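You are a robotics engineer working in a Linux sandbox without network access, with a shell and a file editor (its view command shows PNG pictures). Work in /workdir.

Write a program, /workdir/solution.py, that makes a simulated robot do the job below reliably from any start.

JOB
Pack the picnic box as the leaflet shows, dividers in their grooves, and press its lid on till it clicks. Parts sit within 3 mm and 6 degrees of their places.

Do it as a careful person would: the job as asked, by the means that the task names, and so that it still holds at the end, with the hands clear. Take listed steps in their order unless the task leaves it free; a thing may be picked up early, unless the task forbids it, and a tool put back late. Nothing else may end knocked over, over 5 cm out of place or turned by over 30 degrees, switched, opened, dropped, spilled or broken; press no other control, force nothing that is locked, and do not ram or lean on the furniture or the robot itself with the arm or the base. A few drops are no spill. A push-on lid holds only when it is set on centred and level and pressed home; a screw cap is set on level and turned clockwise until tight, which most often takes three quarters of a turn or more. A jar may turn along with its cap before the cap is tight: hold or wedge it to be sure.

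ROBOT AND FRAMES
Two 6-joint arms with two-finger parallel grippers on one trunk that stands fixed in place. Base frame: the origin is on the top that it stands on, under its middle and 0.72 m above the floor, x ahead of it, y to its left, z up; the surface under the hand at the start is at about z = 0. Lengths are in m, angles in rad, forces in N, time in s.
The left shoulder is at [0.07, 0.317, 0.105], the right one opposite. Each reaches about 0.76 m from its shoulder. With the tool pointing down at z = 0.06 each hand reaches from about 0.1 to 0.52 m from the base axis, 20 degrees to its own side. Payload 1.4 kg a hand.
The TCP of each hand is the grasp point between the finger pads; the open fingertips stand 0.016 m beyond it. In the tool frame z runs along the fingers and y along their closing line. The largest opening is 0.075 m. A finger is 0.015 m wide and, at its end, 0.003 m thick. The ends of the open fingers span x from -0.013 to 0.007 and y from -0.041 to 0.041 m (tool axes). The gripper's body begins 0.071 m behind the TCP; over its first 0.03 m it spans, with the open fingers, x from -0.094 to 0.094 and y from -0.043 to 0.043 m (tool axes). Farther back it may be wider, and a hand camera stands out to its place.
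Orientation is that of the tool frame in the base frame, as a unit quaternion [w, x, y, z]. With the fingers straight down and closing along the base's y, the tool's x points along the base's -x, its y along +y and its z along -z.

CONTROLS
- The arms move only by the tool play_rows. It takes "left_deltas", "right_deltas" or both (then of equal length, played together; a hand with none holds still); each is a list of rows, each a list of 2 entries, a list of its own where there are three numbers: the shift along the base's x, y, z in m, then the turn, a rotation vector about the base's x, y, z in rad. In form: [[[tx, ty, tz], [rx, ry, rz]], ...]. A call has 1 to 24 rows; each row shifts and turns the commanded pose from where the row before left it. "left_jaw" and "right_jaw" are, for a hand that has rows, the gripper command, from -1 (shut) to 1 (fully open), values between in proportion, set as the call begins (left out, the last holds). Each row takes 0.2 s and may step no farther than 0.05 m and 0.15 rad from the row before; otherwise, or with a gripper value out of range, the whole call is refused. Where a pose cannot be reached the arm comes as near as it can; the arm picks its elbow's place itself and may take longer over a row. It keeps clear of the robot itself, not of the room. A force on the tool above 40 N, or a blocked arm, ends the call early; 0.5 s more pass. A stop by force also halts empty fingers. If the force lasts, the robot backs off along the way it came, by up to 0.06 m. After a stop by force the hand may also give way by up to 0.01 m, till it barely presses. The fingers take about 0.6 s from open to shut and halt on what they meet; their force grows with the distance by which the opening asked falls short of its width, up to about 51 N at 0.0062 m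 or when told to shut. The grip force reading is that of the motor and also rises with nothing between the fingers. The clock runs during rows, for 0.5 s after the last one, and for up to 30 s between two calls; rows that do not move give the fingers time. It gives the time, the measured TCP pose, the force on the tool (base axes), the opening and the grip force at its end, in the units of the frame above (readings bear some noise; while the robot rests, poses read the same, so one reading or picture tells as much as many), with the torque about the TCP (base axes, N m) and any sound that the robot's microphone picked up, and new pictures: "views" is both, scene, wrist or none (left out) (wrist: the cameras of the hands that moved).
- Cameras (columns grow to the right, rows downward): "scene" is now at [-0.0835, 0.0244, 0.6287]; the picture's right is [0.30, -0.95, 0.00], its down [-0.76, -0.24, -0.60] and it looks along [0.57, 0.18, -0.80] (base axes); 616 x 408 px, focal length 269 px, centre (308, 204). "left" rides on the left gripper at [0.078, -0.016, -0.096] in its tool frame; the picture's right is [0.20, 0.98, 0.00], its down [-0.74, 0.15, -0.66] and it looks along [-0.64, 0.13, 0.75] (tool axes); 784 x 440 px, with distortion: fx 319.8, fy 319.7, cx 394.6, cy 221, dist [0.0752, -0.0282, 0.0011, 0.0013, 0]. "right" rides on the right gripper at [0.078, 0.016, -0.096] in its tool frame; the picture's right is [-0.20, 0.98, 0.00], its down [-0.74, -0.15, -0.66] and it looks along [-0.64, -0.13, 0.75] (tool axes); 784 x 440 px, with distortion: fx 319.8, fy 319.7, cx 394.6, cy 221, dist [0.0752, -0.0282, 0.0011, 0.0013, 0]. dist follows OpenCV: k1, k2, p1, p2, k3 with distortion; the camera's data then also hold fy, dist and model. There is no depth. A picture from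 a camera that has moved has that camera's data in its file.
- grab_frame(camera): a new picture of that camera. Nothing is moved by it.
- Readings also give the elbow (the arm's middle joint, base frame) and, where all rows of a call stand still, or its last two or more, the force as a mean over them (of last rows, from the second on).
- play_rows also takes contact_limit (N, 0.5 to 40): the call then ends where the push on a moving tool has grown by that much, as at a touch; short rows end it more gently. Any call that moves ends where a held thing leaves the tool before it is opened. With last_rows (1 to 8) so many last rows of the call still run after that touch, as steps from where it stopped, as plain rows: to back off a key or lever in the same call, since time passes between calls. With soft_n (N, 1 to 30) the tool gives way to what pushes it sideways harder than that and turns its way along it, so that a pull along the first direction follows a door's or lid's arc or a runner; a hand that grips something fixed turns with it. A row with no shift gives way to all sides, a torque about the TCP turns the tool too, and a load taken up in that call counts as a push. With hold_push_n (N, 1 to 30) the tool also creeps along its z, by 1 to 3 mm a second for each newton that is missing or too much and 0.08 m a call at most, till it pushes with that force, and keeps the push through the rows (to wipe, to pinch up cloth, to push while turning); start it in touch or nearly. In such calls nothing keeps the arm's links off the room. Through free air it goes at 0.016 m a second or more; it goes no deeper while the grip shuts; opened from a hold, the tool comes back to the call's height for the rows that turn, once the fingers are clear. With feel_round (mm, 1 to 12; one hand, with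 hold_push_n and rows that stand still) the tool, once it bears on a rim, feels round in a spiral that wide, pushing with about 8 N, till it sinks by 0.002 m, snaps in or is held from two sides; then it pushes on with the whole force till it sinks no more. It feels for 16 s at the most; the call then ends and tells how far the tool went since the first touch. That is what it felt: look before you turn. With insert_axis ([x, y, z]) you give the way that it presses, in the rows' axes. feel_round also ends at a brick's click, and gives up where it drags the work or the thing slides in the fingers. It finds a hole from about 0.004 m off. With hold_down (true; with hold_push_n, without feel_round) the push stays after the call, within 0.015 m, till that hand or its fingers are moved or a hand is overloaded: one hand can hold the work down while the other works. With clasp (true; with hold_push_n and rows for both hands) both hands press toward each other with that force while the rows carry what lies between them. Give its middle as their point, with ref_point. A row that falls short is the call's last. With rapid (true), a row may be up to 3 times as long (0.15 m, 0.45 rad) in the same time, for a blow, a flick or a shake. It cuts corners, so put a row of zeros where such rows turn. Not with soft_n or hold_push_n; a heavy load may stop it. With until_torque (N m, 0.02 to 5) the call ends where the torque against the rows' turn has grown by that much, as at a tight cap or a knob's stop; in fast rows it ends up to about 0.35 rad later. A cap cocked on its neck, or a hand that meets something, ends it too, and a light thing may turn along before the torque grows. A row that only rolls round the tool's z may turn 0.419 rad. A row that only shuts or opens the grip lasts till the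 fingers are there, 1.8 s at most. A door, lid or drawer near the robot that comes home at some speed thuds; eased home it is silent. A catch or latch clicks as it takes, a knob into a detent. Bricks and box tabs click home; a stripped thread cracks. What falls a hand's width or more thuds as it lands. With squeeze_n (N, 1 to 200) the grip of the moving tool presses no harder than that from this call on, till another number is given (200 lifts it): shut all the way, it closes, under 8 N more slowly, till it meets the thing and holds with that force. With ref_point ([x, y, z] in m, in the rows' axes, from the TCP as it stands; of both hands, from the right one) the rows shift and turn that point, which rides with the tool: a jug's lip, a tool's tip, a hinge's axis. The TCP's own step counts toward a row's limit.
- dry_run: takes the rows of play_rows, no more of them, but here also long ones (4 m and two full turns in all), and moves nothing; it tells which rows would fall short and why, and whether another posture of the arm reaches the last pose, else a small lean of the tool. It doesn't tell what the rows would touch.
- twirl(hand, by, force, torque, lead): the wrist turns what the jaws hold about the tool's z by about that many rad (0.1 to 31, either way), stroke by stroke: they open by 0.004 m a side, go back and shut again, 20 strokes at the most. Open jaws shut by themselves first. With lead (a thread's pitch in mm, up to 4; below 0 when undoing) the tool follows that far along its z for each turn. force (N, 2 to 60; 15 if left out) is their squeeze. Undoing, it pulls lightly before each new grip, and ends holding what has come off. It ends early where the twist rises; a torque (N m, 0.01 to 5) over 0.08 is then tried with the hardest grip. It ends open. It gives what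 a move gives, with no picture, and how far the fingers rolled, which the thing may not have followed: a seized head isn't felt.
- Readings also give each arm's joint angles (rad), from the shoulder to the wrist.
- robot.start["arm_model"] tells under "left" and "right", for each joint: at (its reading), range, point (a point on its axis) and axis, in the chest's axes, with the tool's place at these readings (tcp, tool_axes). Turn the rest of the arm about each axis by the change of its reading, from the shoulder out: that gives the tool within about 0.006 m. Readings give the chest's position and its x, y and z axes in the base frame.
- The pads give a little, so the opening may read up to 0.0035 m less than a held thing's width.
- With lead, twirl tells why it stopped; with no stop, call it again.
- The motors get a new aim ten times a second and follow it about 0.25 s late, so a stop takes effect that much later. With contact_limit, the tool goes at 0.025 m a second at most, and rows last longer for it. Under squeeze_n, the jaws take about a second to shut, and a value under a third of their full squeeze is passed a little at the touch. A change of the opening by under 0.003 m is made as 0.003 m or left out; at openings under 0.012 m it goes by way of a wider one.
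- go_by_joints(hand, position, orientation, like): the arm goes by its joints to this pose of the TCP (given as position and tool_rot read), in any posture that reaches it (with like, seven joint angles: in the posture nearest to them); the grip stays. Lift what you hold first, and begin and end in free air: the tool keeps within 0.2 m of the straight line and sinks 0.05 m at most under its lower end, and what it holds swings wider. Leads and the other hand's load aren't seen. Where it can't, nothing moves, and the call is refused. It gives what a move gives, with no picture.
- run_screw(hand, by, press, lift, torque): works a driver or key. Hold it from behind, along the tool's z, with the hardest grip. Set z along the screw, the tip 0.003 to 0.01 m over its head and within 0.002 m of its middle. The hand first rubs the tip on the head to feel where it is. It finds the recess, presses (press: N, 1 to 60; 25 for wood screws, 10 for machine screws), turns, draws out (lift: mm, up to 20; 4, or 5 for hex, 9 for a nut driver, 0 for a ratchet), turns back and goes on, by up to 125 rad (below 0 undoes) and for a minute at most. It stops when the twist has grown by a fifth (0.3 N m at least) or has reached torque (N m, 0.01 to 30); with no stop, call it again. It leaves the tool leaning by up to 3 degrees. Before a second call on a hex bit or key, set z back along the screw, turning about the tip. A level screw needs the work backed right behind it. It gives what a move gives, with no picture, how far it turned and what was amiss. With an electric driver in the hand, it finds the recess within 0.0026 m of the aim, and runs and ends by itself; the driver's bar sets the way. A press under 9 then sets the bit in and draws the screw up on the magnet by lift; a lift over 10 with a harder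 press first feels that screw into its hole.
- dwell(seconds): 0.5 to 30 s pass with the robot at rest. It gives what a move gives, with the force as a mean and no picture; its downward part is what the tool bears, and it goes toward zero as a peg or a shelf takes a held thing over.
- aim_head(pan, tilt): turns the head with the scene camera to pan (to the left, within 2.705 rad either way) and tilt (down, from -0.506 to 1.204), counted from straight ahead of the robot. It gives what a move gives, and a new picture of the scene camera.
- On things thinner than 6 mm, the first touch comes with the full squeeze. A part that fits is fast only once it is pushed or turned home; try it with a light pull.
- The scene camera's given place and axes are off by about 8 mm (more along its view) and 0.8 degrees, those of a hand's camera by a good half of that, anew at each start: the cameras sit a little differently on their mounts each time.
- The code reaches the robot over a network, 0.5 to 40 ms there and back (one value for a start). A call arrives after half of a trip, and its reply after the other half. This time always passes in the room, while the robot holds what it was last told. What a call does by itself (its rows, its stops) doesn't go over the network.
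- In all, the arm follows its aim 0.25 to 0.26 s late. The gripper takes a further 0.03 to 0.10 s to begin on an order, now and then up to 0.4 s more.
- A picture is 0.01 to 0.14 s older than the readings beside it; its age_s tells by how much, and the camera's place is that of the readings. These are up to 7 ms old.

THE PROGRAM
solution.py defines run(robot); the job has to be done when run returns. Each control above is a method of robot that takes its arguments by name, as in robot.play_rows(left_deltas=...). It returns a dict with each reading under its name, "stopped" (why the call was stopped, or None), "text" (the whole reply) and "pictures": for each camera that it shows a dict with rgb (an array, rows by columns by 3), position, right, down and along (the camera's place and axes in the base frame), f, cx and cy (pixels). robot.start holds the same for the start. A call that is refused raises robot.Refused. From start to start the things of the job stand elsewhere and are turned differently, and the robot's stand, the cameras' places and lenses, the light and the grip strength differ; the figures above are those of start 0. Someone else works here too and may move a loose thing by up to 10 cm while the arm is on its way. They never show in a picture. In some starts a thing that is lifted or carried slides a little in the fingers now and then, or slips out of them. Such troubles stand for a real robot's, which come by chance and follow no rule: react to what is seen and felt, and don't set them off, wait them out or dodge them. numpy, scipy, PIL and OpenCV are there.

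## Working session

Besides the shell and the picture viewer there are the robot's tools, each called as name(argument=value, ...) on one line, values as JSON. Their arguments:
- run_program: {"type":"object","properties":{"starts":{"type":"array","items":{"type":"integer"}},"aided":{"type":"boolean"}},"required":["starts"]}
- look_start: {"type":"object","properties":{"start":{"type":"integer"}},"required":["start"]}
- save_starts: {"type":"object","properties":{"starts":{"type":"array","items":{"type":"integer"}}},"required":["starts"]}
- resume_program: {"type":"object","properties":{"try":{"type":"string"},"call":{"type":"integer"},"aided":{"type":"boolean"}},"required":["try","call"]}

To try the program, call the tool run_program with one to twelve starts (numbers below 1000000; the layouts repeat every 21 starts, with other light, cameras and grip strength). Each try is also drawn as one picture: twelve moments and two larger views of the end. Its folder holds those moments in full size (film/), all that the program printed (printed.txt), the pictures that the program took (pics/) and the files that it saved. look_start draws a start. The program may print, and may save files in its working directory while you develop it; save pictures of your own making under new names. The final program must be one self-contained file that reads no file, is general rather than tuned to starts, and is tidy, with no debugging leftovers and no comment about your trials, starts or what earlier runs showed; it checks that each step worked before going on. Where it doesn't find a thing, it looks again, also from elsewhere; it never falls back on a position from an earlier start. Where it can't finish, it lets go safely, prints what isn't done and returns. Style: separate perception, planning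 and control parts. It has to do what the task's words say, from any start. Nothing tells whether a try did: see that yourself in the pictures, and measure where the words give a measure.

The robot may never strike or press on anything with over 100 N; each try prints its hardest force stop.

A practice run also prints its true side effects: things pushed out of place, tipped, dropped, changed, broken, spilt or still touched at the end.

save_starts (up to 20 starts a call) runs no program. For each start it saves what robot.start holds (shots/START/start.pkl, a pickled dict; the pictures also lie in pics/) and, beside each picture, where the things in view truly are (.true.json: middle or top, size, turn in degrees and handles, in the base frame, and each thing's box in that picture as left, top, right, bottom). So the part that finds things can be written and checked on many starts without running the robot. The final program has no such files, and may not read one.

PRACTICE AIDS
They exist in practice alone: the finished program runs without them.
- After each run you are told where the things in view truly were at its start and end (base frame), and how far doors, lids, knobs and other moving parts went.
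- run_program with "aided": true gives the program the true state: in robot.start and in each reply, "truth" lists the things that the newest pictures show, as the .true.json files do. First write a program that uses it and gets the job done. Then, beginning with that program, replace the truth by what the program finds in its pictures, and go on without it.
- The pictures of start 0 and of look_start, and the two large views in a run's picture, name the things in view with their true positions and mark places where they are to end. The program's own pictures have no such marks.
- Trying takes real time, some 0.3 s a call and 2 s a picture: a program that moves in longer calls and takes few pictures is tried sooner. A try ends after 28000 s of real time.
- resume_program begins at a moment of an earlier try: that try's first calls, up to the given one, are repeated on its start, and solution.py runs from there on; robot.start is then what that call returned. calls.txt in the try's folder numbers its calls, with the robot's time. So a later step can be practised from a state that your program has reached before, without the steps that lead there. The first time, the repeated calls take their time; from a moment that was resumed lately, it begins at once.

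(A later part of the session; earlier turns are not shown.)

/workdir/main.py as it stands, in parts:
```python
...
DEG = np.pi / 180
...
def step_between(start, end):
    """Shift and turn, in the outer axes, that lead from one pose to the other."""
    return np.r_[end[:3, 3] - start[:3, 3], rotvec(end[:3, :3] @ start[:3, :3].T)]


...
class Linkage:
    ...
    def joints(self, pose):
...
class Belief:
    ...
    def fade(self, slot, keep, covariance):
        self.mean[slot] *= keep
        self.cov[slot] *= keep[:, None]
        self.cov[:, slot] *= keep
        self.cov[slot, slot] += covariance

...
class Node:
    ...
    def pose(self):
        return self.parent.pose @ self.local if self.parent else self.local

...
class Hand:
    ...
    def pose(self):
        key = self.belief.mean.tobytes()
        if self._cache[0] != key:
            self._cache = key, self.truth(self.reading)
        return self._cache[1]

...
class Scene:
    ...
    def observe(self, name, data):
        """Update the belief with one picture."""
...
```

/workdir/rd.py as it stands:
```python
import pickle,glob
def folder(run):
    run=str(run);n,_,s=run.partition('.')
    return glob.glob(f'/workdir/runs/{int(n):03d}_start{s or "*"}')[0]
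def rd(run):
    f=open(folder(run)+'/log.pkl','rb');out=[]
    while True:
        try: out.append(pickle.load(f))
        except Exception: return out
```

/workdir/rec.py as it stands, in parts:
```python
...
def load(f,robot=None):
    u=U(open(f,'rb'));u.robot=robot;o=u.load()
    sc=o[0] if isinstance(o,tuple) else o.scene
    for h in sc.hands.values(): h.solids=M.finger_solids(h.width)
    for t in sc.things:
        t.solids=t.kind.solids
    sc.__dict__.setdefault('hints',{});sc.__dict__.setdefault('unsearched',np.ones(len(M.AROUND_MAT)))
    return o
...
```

```bash
cd /workdir && cat src/c_image.py; cat rec.py; cat replay.py; cat lg.py
```

```text
# ======================================================================================
# Perception: pictures and outlines
# ======================================================================================

class Picture:
    """A white-balanced picture with its lens."""

    def __init__(self, data, gain):
        self.raw = data["rgb"]
        self.rgb = self.raw.astype("f4") * gain.astype("f4")
        self.focal = np.array([data["f"], data.get("fy", data["f"])])
        self.centre = np.array([data["cx"], data["cy"]])
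        self.dist = np.array(data.get("dist", np.zeros(5)), float)
        self.size = np.array(self.raw.shape[1::-1])
        smooth = cv2.GaussianBlur(self.rgb, (3, 3), 0.6) / 255
        hue, saturation, value = cv2.split(cv2.cvtColor(smooth, cv2.COLOR_RGB2HSV))
        hue[hue > 300] -= 360
        saturation[hue > 140] *= -1
        self.hsv = hue, saturation, value
        self.field = 1.15 * (self.rays(np.array([(0, 0), self.size]))[:, :2] ** 2).sum(1).max()
        self._paints = {}

    def paint(self, name):
        """How well each pixel matches the paint, from 0 to 1."""
        if name not in self._paints:
            match = np.ones(self.raw.shape[:2], "f4")
            for channel, bounds in zip(self.hsv, PAINTS[name]):
                if bounds:
                    a, b, c, d = bounds
                    match *= np.minimum((channel - a) / (b - a), (d - channel) / (d - c)).clip(0, 1)
            self._paints[name] = match
        return self._paints[name]

    def pixels(self, points):
        """Pixels of points given in the camera's frame."""
        xy = points[..., :2] / points[..., 2:].clip(1e-4)
        x, y = xy[..., 0], xy[..., 1]
        k1, k2, p1, p2, k3 = self.dist
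        r2 = np.minimum(x * x + y * y, self.field)
        tangential = np.stack([2 * p1 * x * y + p2 * (r2 + 2 * x * x), p1 * (r2 + 2 * y * y) + 2 * p2 * x * y], -1)
        radial = 1 + r2 * (k1 + r2 * (k2 + r2 * k3))
        return (xy * radial[..., None] + tangential * (r2 < self.field)[..., None]) * self.focal + self.centre

    def rays(self, pixels):
        flat = ((pixels - self.centre) / self.focal).reshape(-1, 1, 2).astype(float)
        xy = cv2.undistortPoints(flat, np.eye(3), self.dist).reshape(-1, 2)
        return np.c_[xy, np.ones(len(xy))]

    def shows(self, pixels, border=4):
        return ((pixels > border) & (pixels < self.size - 1 - border)).all(-1)


def probe(image, pixels):
    pixels = pixels.astype("f4")
    return cv2.remap(image, pixels[..., 0], pixels[..., 1], cv2.INTER_LINEAR, borderMode=cv2.BORDER_REPLICATE)


def silhouette(picture, solid, pose, spacing, near=0.02):
    """Points on a piece's outline (camera frame) and their outward normals in the picture."""
    sight = solid.edges.mean(1) + pose[:3, 3] @ pose[:3, :3]
    gloss = solid.gloss * (norm(pose[:3, 3]) < 0.35)
    seen = (solid.sides @ sight[:, :, None])[..., 0] < -gloss * norm(sight)[:, None] * abs(solid.sides[..., 1])
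    ends = carry(pose, solid.edges[seen[:, 0] != seen[:, 1]])
    flipped = seen[seen[:, 0] != seen[:, 1], 1]
    ends[flipped] = ends[flipped, ::-1]
    ends = ends[ends[..., 2].max(1) > near]
    if not len(ends):
        return np.zeros((0, 3)), np.zeros((0, 2))
    way = ends[:, ::-1] - ends
    ends = ends + way * ((near - ends[..., 2:]).clip(0) / way[..., 2:].clip(1e-9))
    flat = ends[..., :2] / ends[..., 2:]
    length = norm(flat[:, 1] - flat[:, 0]) * picture.focal[0]
    spacing = np.clip(length.sum() / 40, 1, spacing)
    order = np.argsort(np.arctan2(*(flat.mean(1) - flat.mean((0, 1))).T))
    marks = np.r_[0, np.cumsum(np.maximum(length[order] / spacing, 4 * (gloss > 0)))]
    along = np.arange(0.5, marks[-1])
    i = np.searchsorted(marks, along, "right") - 1
    a, b = ends[order[i], 0], ends[order[i], 1]
    t = ((along - marks[i]) / (marks[i + 1] - marks[i]))[:, None]
    t = t / b[:, 2:] / ((1 - t) / a[:, 2:] + t / b[:, 2:])
    points = a + (b - a) * t
    pixels = picture.pixels(points)
    tangent = picture.pixels(points + (b - a) * 1e-3) - pixels
    normals = tangent[:, ::-1] * (-1, 1) / norm(tangent)[:, None].clip(1e-12)
    keep = picture.shows(pixels)
    return points[keep], normals[keep]


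def contour(picture, solid, pose, spacing):
    """A piece's outline with its normals and shades; a wall seen from outside shows the lit inner edge of its rim."""
    def facing(points):
        local = carry(inverse(pose), points)
        excess = abs(local[:, :2]) - (solid.high[:2] - solid.high[:2].min())
        out = np.sign(local[:, :2]) * (excess / solid.high[:2].min()).clip(0) ** (1 if solid.layers[0, 3] > 0.01 else 9)
        return -((out / norm(out)[:, None]) @ pose[:3, :2].T * points).sum(1) / norm(points), local[:, 2]

    points, normals = silhouette(picture, solid, pose, spacing)
    if not solid.wall or norm(pose[:3, 3]) > 0.35:
        return points, normals, np.full(len(points), SHADES.get(solid.paint, 0))
    sine, height = facing(points)
    keep = (height > 3 * MM) | (sine > 0.45)
    rim, inward = silhouette(picture, solid.mouth, pose, spacing)
    sharp = facing(rim)[0] > 0
    return (np.vstack([points[keep], rim[sharp]]), np.vstack([normals[keep], -inward[sharp]]),
            np.repeat([SHADES.get(solid.paint, 0), 1], [keep.sum(), sharp.sum()]))


def hidden(points, others, margin):
    """Which points (camera frame) lie behind one of the (solid, pose) pairs."""
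    covered = np.zeros(len(points), bool)
    if not others or not len(points):
        return covered
    poses = np.array([pose for _, pose in others])
    centres = carry(poses, np.array([solid.centre for solid, _ in others])[:, None])
    share = ((centres * points).sum(-1) / (points * points).sum(1)).clip(0, 1)
    near = norm(points * share[..., None] - centres) < np.array([[solid.radius + margin] for solid, _ in others])
    for i in np.flatnonzero(near.any(1)):
        back = inverse(poses[i])
        covered[near[i]] |= others[i][0].blocks(back[:3, 3], carry(back, points[near[i]]), margin)
    return covered


class Outline:
    """The visible outline of a thing in a picture, as points fixed to the thing."""

    def __init__(self, picture, solids, pose, others, spacing=4.0):
        self.picture = picture
        found = []
        for solid in (s for s in solids if s.paint in PAINTS):
            points, normals, shades = contour(picture, solid, pose, spacing)
            beside = points + np.c_[normals, np.zeros(len(points))] * points[:, 2:] * 2 / picture.focal[0]
            mates = [(s, pose) for s in solids if s is not solid and s.paint != "clear"]
            alike = [(s, p) for s, p in mates if s.paint in (solid.paint, "plain")]
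            alike += [(s, p) for s, p in others if solid.paint == "dark" and s.paint in ("grey", "plain")]
            keep = ~hidden(points, mates, -0.3 * MM) & ~hidden(beside * 3, alike, 0.0)
            keep &= ~hidden(points * (1 - 4 * MM / norm(points))[:, None], others, 0.8 * MM)
            if solid.capped:
                keep &= carry(inverse(pose), points)[:, 2] < solid.high[2] - 1.5 * MM
            found.append((points[keep], normals[keep], shades[keep, None], np.full(keep.sum(), solid.paint)))
        points, self.normals, self.shades, self.paints = (np.concatenate(c) for c in zip(*found))
        self.points = carry(inverse(pose), points)
        self.pixels = picture.pixels(points)

    def __len__(self):
        return len(self.points)

    def paint_at(self, pixels):
        """The match of each point's own paint at pixels shaped (points, any, 2)."""
        match = np.zeros(pixels.shape[:2], "f4")
        for name in set(self.paints):
            rows = self.paints == name
            match[rows] = probe(self.picture.paint(name), pixels[rows])
        return match

    def contrast(self, offsets, gap):
        """How well the outline parts its paint from the rest when moved by each offset."""
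        pixels, across = self.pixels[:, None] + offsets, self.normals[:, None] * gap
        return (self.paint_at(pixels - across) - self.paint_at(pixels + across)).mean(0)

    def slopes(self, pose):
        """How far each point moves outward, in pixels, per twist of the thing."""
        moves = np.concatenate([np.broadcast_to(np.eye(3)[:, None], (3, len(self), 3)),
                                np.cross(np.eye(3)[:, None], self.points)])
        moved = self.picture.pixels(carry(pose, self.points + 1e-5 * moves))
        return ((moved - self.picture.pixels(carry(pose, self.points))) * self.normals).sum(-1).T / 1e-5

    def edges(self, reach):
        """The likeliest edge within reach pixels of each point: its pixel and its strength."""
        limit = np.ceil(reach.max()) + 2
        steps = np.arange(-limit, limit + 0.1, 0.5)
        lines = self.pixels[:, None] + self.normals[:, None] * steps[:, None]
        sideways = self.normals[:, None, ::-1] * (1, -1)
        colour = sum(probe(self.picture.rgb, lines + sideways * k) for k in (-1, 0, 1)) / 3
        match = self.paint_at(lines)
        change = colour[:, 2:] - colour[:, :-2]
        jump = norm(change)
        middle, steps = jump[:, 3:-3], steps[4:-4]
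        peak = (middle >= jump[:, 2:-4]) & (middle > jump[:, 4:-2]) & self.picture.shows(lines[:, 4:-4], 2)
        light = np.log(colour.sum(-1) + 30)
        shade = (self.shades * (light[:, 2:-6] - light[:, 6:-2]) - 0.03).clip(0, 0.35)
        paint = np.maximum(match[:, :-8], match[:, 2:-6]) * (1 - np.where(self.shades, 1, 0.75) * match[:, 8:])
        unpainted = 0.18 * (reach[:, None] < 5)
        strength = peak * np.maximum(np.maximum(paint, shade), unpainted) * (middle / 14).clip(0, 1)
        best = (strength * (1 - 0.7 * (steps / reach[:, None]) ** 2).clip(0)).argmax(1)
        rows, window = np.arange(len(self)), np.arange(-3, 4)
        near = change[rows[:, None], best[:, None] + 3 + window]
        weight = (near * near[:, 3:4]).sum(-1)
        weight = (weight - 0.4 * weight[:, 3:4]).clip(0) + 1e-9
        offset = steps[best] + 0.5 * (weight * window).sum(1) / weight.sum(1)
        return self.pixels + self.normals * offset[:, None], strength[rows, best] * (abs(steps[best]) < reach)


@dataclass
class Match:
    """A thing's pose in the camera's frame, and what the edges alone say of its twist."""
    pose: np.ndarray
    information: np.ndarray
    pull: np.ndarray
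    support: float      # share of the outline that lies on an edge
    contrast: float     # share of it that parts the thing's paint from the rest
    count: int


def slide_onto(picture, solids, pose, others, reach):
    """Move a pose across the picture to where its outline fits best; gives (pose, contrast)."""
    outline = Outline(picture, solids, pose, others, spacing=8.0)
    if len(outline) < 8:
        return pose, 0.0
    offset = np.zeros(2)
    for pitch in (max(reach / 8, 1.0), max(reach / 24, 0.5)):
        span = np.arange(-reach, reach + 0.01, pitch)
        offsets = np.stack(np.meshgrid(span, span), -1).reshape(-1, 2)
        scores = outline.contrast(offset + offsets, max(1.2, 0.7 * pitch))
        best = np.argmax(scores * (1 - 0.1 * (norm(offsets) / reach) ** 2))
        offset, reach = offset + offsets[best], pitch
    middle = carry(pose, outline.points).mean(0)
    ray = picture.rays(picture.pixels(middle) + offset)[0]
    return shift(*(ray * norm(middle) / norm(ray) - middle)) @ pose, scores[best]


def fit(picture, solids, expected, covariance, others, start=None, rounds=6):
    """Fit an outline to the edges in a picture, given a Gaussian belief about its pose."""
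    pose = expected if start is None else start
    prior = np.zeros((7, 7))
    prior[:6, :6], prior[6, 6] = np.linalg.inv(covariance + 1e-12 * np.eye(6)), 1 / 0.25 ** 2
    widest, swell, match = 60.0 if start is None else 10.0, 0.0, None
    for _ in range(rounds):
        outline = Outline(picture, solids, pose, others)
        if len(outline) < 8:
            return None
        slopes = outline.slopes(pose)
        reach = (3 * np.sqrt(((slopes @ covariance) * slopes).sum(1)) + 1.5).clip(2.5, widest)
        edges, strength = outline.edges(reach)
        slopes = np.c_[slopes, np.ones(len(outline))]
        for scale in np.geomspace(reach.mean() / 2, max(reach.mean() / 8, 0.35), 5):
            miss = ((edges - picture.pixels(carry(pose, outline.points))) * outline.normals).sum(1) - swell
            weight = strength / (1 + (miss / scale) ** 2 / 2) ** 2 / (0.3 + scale) ** 2
            information, pull = slopes.T @ (slopes * weight[:, None]), slopes.T @ (weight * miss)
            away = np.r_[twist_of(inverse(expected) @ pose), swell]
            step = np.linalg.solve(information + prior, pull - prior @ away)
            pose, swell = pose @ twisted(step[:6]), swell + step[6]
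        pull += information @ away
        share = information[:6, 6] / (information[6, 6] + prior[6, 6])
        match = Match(pose, information[:6, :6] - np.outer(share, information[6, :6]), pull[:6] - share * pull[6],
                      np.mean((abs(miss) < 1.0) & (strength > 0.1)), outline.contrast(np.zeros((1, 2)), 1.5)[0],
                      len(outline))
        match.dbg = outline, edges, strength, miss, swell  #DEV
        if reach.max() <= 2.5 and abs(slopes @ step).max() < 0.15:
            break
        widest = max(2.5, min(widest, reach.max()) / 2.2)
    return match


"""dev recorder: logs calls, snapshots the scene before each observe, checkpoints the packer."""
import pickle,io,os,time,sys,numpy as np
import main as M,cv2
cv2.setNumThreads(1)
np.set_printoptions(linewidth=200,suppress=True,precision=1)
SHARED={n:v for n,v in vars(M).items() if isinstance(v,(M.Kind,M.Solid))}
for n,v in list(SHARED.items()):
    if isinstance(v,M.Kind):
        SHARED[n+'.solids']=v.solids
IDS={id(v):n for n,v in SHARED.items()}
class P(pickle.Pickler):
    def persistent_id(s,o):
        if id(o) in IDS: return IDS[id(o)]
        if isinstance(o,Rec): return 'robot'
        if isinstance(o,(M.Picture,M.Match)): return 'none'
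class U(pickle.Unpickler):
    robot=None
    def persistent_load(s,k): return s.robot if k=='robot' else None if k=='none' else SHARED[k]
def save(o,f):
    with open(f,'wb') as h: P(h,4).dump(o)
def load(f,robot=None):
    u=U(open(f,'rb'));u.robot=robot;o=u.load()
    sc=o[0] if isinstance(o,tuple) else o.scene
    for h in sc.hands.values(): h.solids=M.finger_solids(h.width)
    for t in sc.things:
        t.solids=t.kind.solids
    sc.__dict__.setdefault('hints',{});sc.__dict__.setdefault('unsearched',np.ones(len(M.AROUND_MAT)))
    return o
EVENTS=('take','leave','jostle','lose','refute')
class Abort(Exception): pass
class Rec:
    setbacks=0;limit=99;calls=99999
    def __init__(s,robot,n=0):
        s.r=robot;s.start=robot.start;s.Refused=robot.Refused;s.n=n;s.clock=0;s.depth=0;os.makedirs('snap',exist_ok=True);s.f=open('log.pkl','wb');s.truth=robot.start.get('truth');s.keep('start',{},robot.start)
    def keep(s,name,kw,r):
        q={k:v for k,v in r.items() if k!='pictures'};pickle.dump((s.n,name,kw,q),s.f);s.f.flush();s.clock=r.get('clock',s.clock);s.truth=r.get('truth',s.truth)
    def __getattr__(s,name):
        def call(**kw):
            r=getattr(s.r,name)(**kw);s.n+=1;s.keep(name,kw,r);return r
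        return call
def install(rec):
    out=open('dev.txt','w');t0=time.time()
    def log(*a):
        print(f'{rec.n:4d} {rec.clock:6.1f} {time.time()-t0:5.0f}',*a,file=out,flush=True)
        rec.setbacks+=a[0]=='SETBACK'
        if a[0]=='=== ' and (rec.setbacks>=rec.limit or rec.n>rec.calls): raise Abort
    M.log=log
    obs=M.Scene.observe
    def observe(sc,name,data):
        save((sc,name,data,rec.truth),f'snap/{rec.n:04d}{name[0]}.pkl');t=time.process_time();obs(sc,name,data)
        log('  look',name,f'{time.process_time()-t:.1f}s',' | '.join(f'{k[:16]} {m.support:.2f}/{m.count}' if m else k for k,m in sc.fits if m or k=='WIDE'))
    M.Scene.observe=observe
    for nm in EVENTS:
        def wrap(nm,f):
            def g(sc,*a):
                rec.depth+=1
                if rec.depth==1: pickle.dump((rec.n,'event',nm,[('T',sc.things.index(x)) if isinstance(x,M.Thing) else ('H',x.name) if isinstance(x,M.Hand) else ('V',x) for x in a]),rec.f)
                try: return f(sc,*a)
                finally: rec.depth-=1
            return g
        if hasattr(M.Scene,nm): setattr(M.Scene,nm,wrap(nm,getattr(M.Scene,nm)))
    def checkpoint(pk,thing):
        log('=== ',thing.kind.name);save(pk,f'snap/cp{rec.n:04d}.pkl')
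    M.checkpoint=checkpoint
    return log
def start_no():
    import re
    for p in [os.getcwd()]+list(os.environ.values()):
        m=re.search(r'start(\d+)',p)
        if m: return int(m[1])
def run(robot,resume=None,only=None,limit=9,calls=900):
    rec=Rec(robot,int(resume[-8:-4]) if resume else 0);rec.limit=limit;rec.calls=calls;log=install(rec)
    try:
        if resume:
            pk=load(resume,rec);pk.finish()
        elif only is not None:
            pk=M.Packer(rec);pk.reviewed=True;pk.reviews=9;M.Packer.review=lambda s: s.locate(s.scene.box)
            for t in pk.scene.parts: t.packed=not any(k in t.kind.name for k in only)
            pk.run()
        else: M.run(rec)
    except Abort: print('ABORT')
    finally: log('end')
"""replay.py run [first last] : rerun the perception over a run's log, from the checkpoint before first"""
import sys,glob,time,pickle,rec
import main as M
from main import *
from rd import rd,folder
NAME={'roll':'seaweed rice roll','blue cup':'fluted cup','red cup':'fluted cup','pink cake':'rice cake','green cake':'rice cake','omelette':'omelette slice','bottle':'sauce bottle','lid':'snap lid','box':'picnic box'}
def replay(run,last=9999,first=0):
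    d=folder(run);L=rd(run);sc=None
    cp=max([int(f[-8:-4]) for f in glob.glob(d+'/snap/cp*.pkl') if int(f[-8:-4])<=first],default=0)
    def look(n):
        for f in glob.glob(f'{d}/snap/{n:04d}?.pkl'):
            yield rec.load(f)
    if cp: sc=rec.load(f'{d}/snap/cp{cp:04d}.pkl').scene
    for n,name,kw,r in L:
        if n>last: return
        if cp and n<=cp: continue
        if name=='event':
            getattr(sc,kw)(*[sc.things[v] if k=='T' else sc.hands[v] if k=='H' else v for k,v in r]);continue
        if name=='start':
            s=int(d.split('start')[-1]);old,nm,data,tr=next(look(0));st=dict(r);st['pictures']={}
            for h in HANDS:
                P=old.hands[h].reading@old.hands[h].camera.base;st['pictures'][h]=dict(right=P[:3,0],down=P[:3,1],along=P[:3,2],position=P[:3,3])
            sc=Scene(st)
        elif name not in('grab_frame','dry_run'): sc.read(r)
        for old,nm,data,truth in look(n):
            sc.focus=None if old.focus is None else sc.things[old.things.index(old.focus)]
            sc.parts[:]=[sc.things[old.things.index(t)] for t in old.parts]
            t=time.time();sc.observe(nm,data);sc.dt=time.time()-t;yield n,nm,sc,truth
def short(k): return k if k=='WIDE' else ''.join(w[0] for w in k.split()[:2]).upper()+'*'*('found' in k) if ' ' in k.split(' found')[0] else k.split()[0][:3]+'*'*('found' in k)
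def inbox(sc,t,truth):
    """estimated and true middle in the box frame, mm"""
    b=[x for x in truth or [] if x['name']=='picnic box']
    if not b or not t.known: return None
    B=shift(*b[0]['centre'][:2],.006)@turn(2,b[0]['yaw']*DEG);e=carry(inverse(sc.box.pose),t.middle[None])[0]
    c=[(carry(inverse(B),np.array([x['centre']]))[0],x) for x in truth if x['name']==NAME.get(t.kind.name,t.kind.name)]
    if not c: return None
    p,x=min(c,key=lambda q:norm(q[0]-e));return e*1e3,p*1e3,x
def fmt(v): return '('+' '.join('%.1f'%x for x in v)+')'
if __name__=='__main__':
    a=[int(x) for x in sys.argv[2:]]+[0,9999][len(sys.argv)-2:]
    for n,nm,sc,truth in replay(sys.argv[1],a[1],a[0]):
        if n>=a[0]:
            t=sc.focus;q=t and t is not sc.box and inbox(sc,t,truth)
            ex=f" {'H' if isinstance(t.parent,Hand) else 'B' if t.parent else 'T'} err{fmt(q[0]-q[1])} true{fmt(q[1])} t{np.arccos(min(1,abs(t.pose[2,2])))/DEG:.0f}/{q[2]['tilt']}" if q else ''
            print(n,nm[0]+ex,' '.join(f'{short(k)}{m.support*100:.0f}' if m else k for k,m in sc.fits if (m or k=='WIDE') and k!='mat'),flush=True)
"""lg.py run[.start] [first last] : compact log"""
import sys,glob,re
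n,_,s=sys.argv[1].partition('.');a=[int(x) for x in sys.argv[2:]]+[0,99999][len(sys.argv)-2:]
AB={'long divider':'LD','short divider':'SD','blue cup':'BC','red cup':'RC','pink cake':'PC','green cake':'GC','omelette':'OM','bottle':'BO'}
for d in sorted(glob.glob(f'/workdir/runs/{int(n):03d}_start{s or "*"}')):
    print('##',d.split('start')[-1],end='');last=None;rep=0;cur=''
    out=[]
    for l in open(d+'/dev.txt'):
        m=re.match(r' *(\d+) +[\d.]+ +\d+ (.*)',l)
        if not m or not a[0]<=int(m[1])<=a[1]: continue
        t=m[2]
        for k,v in AB.items(): t=t.replace(k,v)
        t=re.sub(r'\s+',' ',t).replace('[ ','[').replace(' ]',']').strip()
        if t.startswith('==='): out.append([m[1],t[4:]])
        elif not out: continue
        elif t.startswith('pick'):
            q=re.match(r'pick \S+ (\w)\w+ \[(\S+) (\S+)\] \[(.*)\] tilt (\d+) (\w+)',t);out[-1].append(f'{q[1]}{q[5]}°'+('' if q[6]=='True' else '>'))
        elif t.startswith('DONE'):
            q=t.split(' ',3);out[-1].append('=aside' if q[2]=='inf' else f'={q[2]}'+(q[3] if float(q[2])>.6 else ''))
        elif t.startswith('BARRED'): out[-1].append('b')
        elif t.startswith('home'): out[-1].append('h'+t.split('[')[1].split()[0])
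        elif t.startswith('PACKED'):
            q=float(t.split()[-1])
            if len(out)>1 and out[-2][-1].startswith('=') and q<.6: out.pop()
            else: out[-1].append(f'ok{q}')
        elif t.startswith('REVIEW'): out[-1].append(t[7:].replace('0.','.'))
        elif t.startswith('SETBACK'): out[-1].append('!'+t[8:38])
    for o in out:
        k=' '.join(o[1:])
        if k==last: print('+',end='')
        else: print(f' | {o[0]} {k}',end='')
        last=k
    print()
```

```bash
cd /workdir; cat jw.py; cat sub.py; cat smoke.py; cat sol_rec.py; ls runs | tail -40
```

```text
"""jw.py run first last: jaw commands and readings"""
import sys;from ld import *
a=[int(x) for x in sys.argv[2:]]
for n,nm,kw,q in load(sys.argv[1]):
    if a[0]<=n<=a[1] and nm=='play_rows':
        h='left' if 'left_deltas' in kw else 'right';j=kw.get(h+'_jaw')
        print(n,h[0],len(kw[h+'_deltas']),'ask %.1f'%((j+1)*37.5) if j is not None else '',kw.get('squeeze_n',''),'w %.1f F %.1f'%(q[h+'_grip_width']*1e3,q[h+'_gripper_force']),'z %.0f'%(q[h+'_position'][2]*1e3),(q['stopped'] or '')[:50],q['clock'])
def sub(f,a,b):
    import glob
    f=glob.glob('/workdir/src/'+f+'*')[0];s=open(f).read();assert s.count(a)==1,(f,s.count(a),a);open(f,'w').write(s.replace(a,b))
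def cut(f,a,b,new):
    import glob
    f=glob.glob('/workdir/src/'+f+'*')[0];s=open(f).read();assert s.count(a)==1,(f,s.count(a),a);i=s.index(a);j=s.index(b,i+1) if b else len(s);open(f,'w').write(s[:i]+new+s[j:])
"""runs solution.py against a kinematic mock until the first pictures stop making sense; catches plain errors"""
import sys,os,pickle,numpy as np,runpy,tempfile
from main import *
class Done(BaseException): pass
class R:
    class Refused(Exception): pass
    def __init__(s): s.start=pickle.load(open('/workdir/shots/5/start.pkl','rb'));s.r=dict(s.start);s.n=0
    def play_rows(s,**k):
        s.n+=1
        if s.n>3: raise Done
        return dict(s.r,stopped=None,text='')
    def dry_run(s,**k): return dict(stopped=None,text='')
    def grab_frame(s,camera): return dict(pictures=s.start['pictures'])
    def aim_head(s,**k): return dict(s.r)
os.chdir(tempfile.mkdtemp())
try: runpy.run_path('/workdir/solution.py')['run'](R())
except Done: print('smoke ok')
import sys; sys.path.insert(0,'/workdir')
import rec
def run(robot): rec.run(robot)
020_start5
020_start7
020_start8
021_start14
021_start8
022_start1
022_start14
022_start5
023_start10
023_start11
023_start12
023_start14
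023_start16
023_start17
023_start18
023_start3
023_start4
023_start5
023_start6
023_start8
024_start10
024_start11
024_start14
024_start18
024_start5
024_start7
025_start11
025_start18
026_start10
026_start11
026_start14
026_start18
026_start5
026_start7
027_start10
027_start11
027_start14
027_start18
027_start5
027_start7
```

```bash
cd /workdir && cat > a.py <<'E'
import glob,re,numpy as np
S=[];
for f in glob.glob('runs/0[12]*/dev.txt'):
    if int(f[5:8])<16: continue
    for l in open(f):
        m=re.search(r'look (left|right) .*?mat ([\d.]+)/(\d+)',l)
        if m: S.append((float(m[2]),int(m[3])))
S=np.array(S);print(len(S));print(np.histogram(S[:,0],np.arange(0,1.01,.1))[0]);print(np.histogram(S[S[:,1]>100,0],np.arange(0,1.01,.1))[0])
E
python3 a.py; python3 lg.py 22.14 | cut -c1-1500; grep -n "look" runs/022_start14/dev.txt | awk '$2>=490 && $2<=510' | cut -c1-260
```

```text
3152
[  69    9    9   13   27   28   70  136  328 2463]
[  21    2    4   11   15   26   57  110  249 1943]
## 14 | 0 box  | 6 LD l0° h2.1 =0.73[0.9 2. -0.1 0.1 0. -0.] | 62 SD l0° !the hand does not get where it | 88 SD h-1. =0.32 | 124 roll !it was something else | 130 roll l11° =0.30 | 151 roll l15° !the roll is not where it was | 157 roll l53°> =aside | 187 roll l0° =0.14 | 212 roll l15° =0.15 | 236 roll l41° =0.33 | 263 BC l3° =0.24 | 283 RC l7° =0.72[-1.9 1. 0. -0. -0.1 0.] | 305 RC ok0.62 | 308 PC l2° =0.49 | 335 GC l1° !the GC is not where it was | 362 GC l13° !the GC is not where it was | 398 GC l6° !the GC is not where it was | 437 GC ok3.26 | 447 OM l14° =0.24 | 472 OM l10° !the OM is not where it was | 497 OM !the OM is not to be found+ | 633 OM
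594: 490  619.6  1590   look left 0.4s mat 1.00/202 | box 0.93/221 | long divider 0.97/98 | short divider 0.82/28 | omelette 0.98/65
597: 492  622.2  1598   look left 1.0s mat 1.00/144 | box 0.81/264 | long divider 0.97/77 | short divider 0.89/35 | omelette 0.83/65 | lid 0.97/40
600: 494  624.8  1606   look left 1.1s mat 0.99/146 | box 0.86/254 | long divider 0.99/79 | short divider 0.92/36 | omelette 0.80/65 | lid 0.98/42
603: 497  628.6  1614   look left 0.5s mat 1.00/196 | box 0.92/224 | long divider 0.99/84 | short divider 0.79/63 | omelette 0.36/67
607: 500  632.8  1621   look left 0.5s mat 1.00/133 | box 0.97/177 | long divider 0.89/91 | short divider 0.89/73 | lid 0.82/172
608: 501  634.4  1624   look scene 0.1s 
610: 504  635.9  1629   look left 0.5s mat 0.96/205 | box 0.95/145 | long divider 0.87/63 | short divider 0.98/42
613: 507  640.1  1635   look scene 0.1s 
614: 508  641.6  1639   look scene 0.5s 
615: 509  644.0  1644   look scene 0.3s omelette found 1 0.73/22
```

```bash
cd /workdir && cat > a.py <<'E'
import rec,sys
from main import *
import main as M
for n in (152,172,192,206):
    sc,name,data,truth=rec.load('runs/022_start1/snap/%04dl.pkl'%n)
    h=sc.hands[name];p0=h.pose.copy()
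    for sd in (0,1,2.5):
        sc,name,data,truth=rec.load('runs/022_start1/snap/%04dl.pkl'%n);h=sc.hands[name]
        sc.belief.fade(h.play,np.ones(6),np.diag(np.full(6,sd*DEG)**2))
        sc.observe(name,data)
        print(n,sd,h.joints.round(2),(sc.belief.mean[h.play]/DEG).round(1),(step_between(p0,h.pose)*1e3).round(0),' | '.join(f'{k[:16]} {m.support:.2f}/{m.count}' if m else k for k,m in sc.fits if m or k=='WIDE'))
E
python3 a.py
```

```text
152 0 [ 0.5  1.1  0.5  1.   0.  -0.1] [0.3 0.1 0.2 0.2 0.1 0.1] [-4.  2. -3. -4. 11.  7.] fingers 0.91/171 | mat 0.44/121 | roll 0.26/89 | roll 0.07/94 | lid 0.25/252
152 1 [ 0.5  1.1  0.5  1.   0.  -0.1] [0.4 0.9 0.5 0.1 0.9 0.7] [ -5.   5. -13.  -7.  27.  25.] fingers 0.91/171 | mat 0.39/148 | roll 0.11/89 | roll 0.12/92 | lid 0.32/266
152 2.5 [ 0.5  1.1  0.5  1.   0.  -0.1] [ 0.4  1.3  0.4 -0.4  1.4  0.8] [ -4.   7. -15.  -1.  25.  32.] fingers 0.91/171 | mat 0.36/160 | roll 0.18/87 | roll 0.09/94 | lid 0.29/249
172 0 [ 0.5  1.1  0.5  1.   0.1 -0. ] [0.2 0.3 0.2 0.2 0.  0. ] [-3.  2. -6. -7. 14.  7.] fingers 0.94/172 | mat 0.36/128 | roll 0.21/87 | roll 0.14/87 | lid 0.22/249
172 1 [ 0.5  1.1  0.5  1.   0.1 -0. ] [ 0.5  0.6  0.3 -0.1  0.3  0.9] [ -3.   5.  -8. -12.   9.  26.] fingers 0.94/172 | mat 0.38/128 | roll 0.24/90 | roll 0.09/85 | lid 0.14/247
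172 2.5 [ 0.5  1.1  0.5  1.   0.1 -0. ] [-0.3 -1.6 -1.3 -2.   0.  -0.3] [ 11.   3.  29.  43. -73.  -8.] fingers 0.94/172 | mat 0.87/126 | roll 1.00/79 | roll 1.00/103 | WIDE | lid 0.83/183
192 0 [ 0.7  1.1  0.3  1.1  0.  -0.1] [-0.1 -0.  -0.  -0.  -0.1  0. ] [-0.  0.  0.  0. -0. -0.] fingers 0.87/172 | mat 0.22/104 | roll 0.12/90 | lid 0.29/38
192 1 [ 0.7  1.1  0.3  1.1  0.  -0.1] [-0.1 -0.  -0.  -0.  -0.1  0. ] [-0.  0.  0.  0. -0. -0.] fingers 0.87/172 | mat 0.30/100 | roll 0.34/86
192 2.5 [ 0.7  1.1  0.3  1.1  0.  -0.1] [-0.1 -0.  -0.  -0.  -0.1  0. ] [-0.  0.  0.  0. -0. -0.] fingers 0.87/172 | mat 0.31/100 | roll 0.34/86
206 0 [ 0.5  1.1  0.4  1.   0.1 -0.1] [ 0.3  0.   0.1  0.2  0.1 -0. ] [-4.  3. -2. -1.  8.  7.] fingers 0.91/172 | mat 0.39/120 | roll 0.26/89 | roll 0.07/92 | lid 0.22/244
206 1 [ 0.5  1.1  0.4  1.   0.1 -0.1] [0.4 0.8 0.5 0.1 0.8 0.7] [ -5.   6. -12.  -8.  24.  26.] fingers 0.91/172 | mat 0.42/149 | roll 0.12/89 | roll 0.13/92 | lid 0.29/249
206 2.5 [ 0.5  1.1  0.4  1.   0.1 -0.1] [ 0.3  1.2  0.3 -0.4  1.5  0.5] [ -4.   7. -14.   5.  25.  29.] fingers 0.91/172 | mat 0.37/157 | roll 0.18/89 | roll 0.14/94 | lid 0.30/244
```

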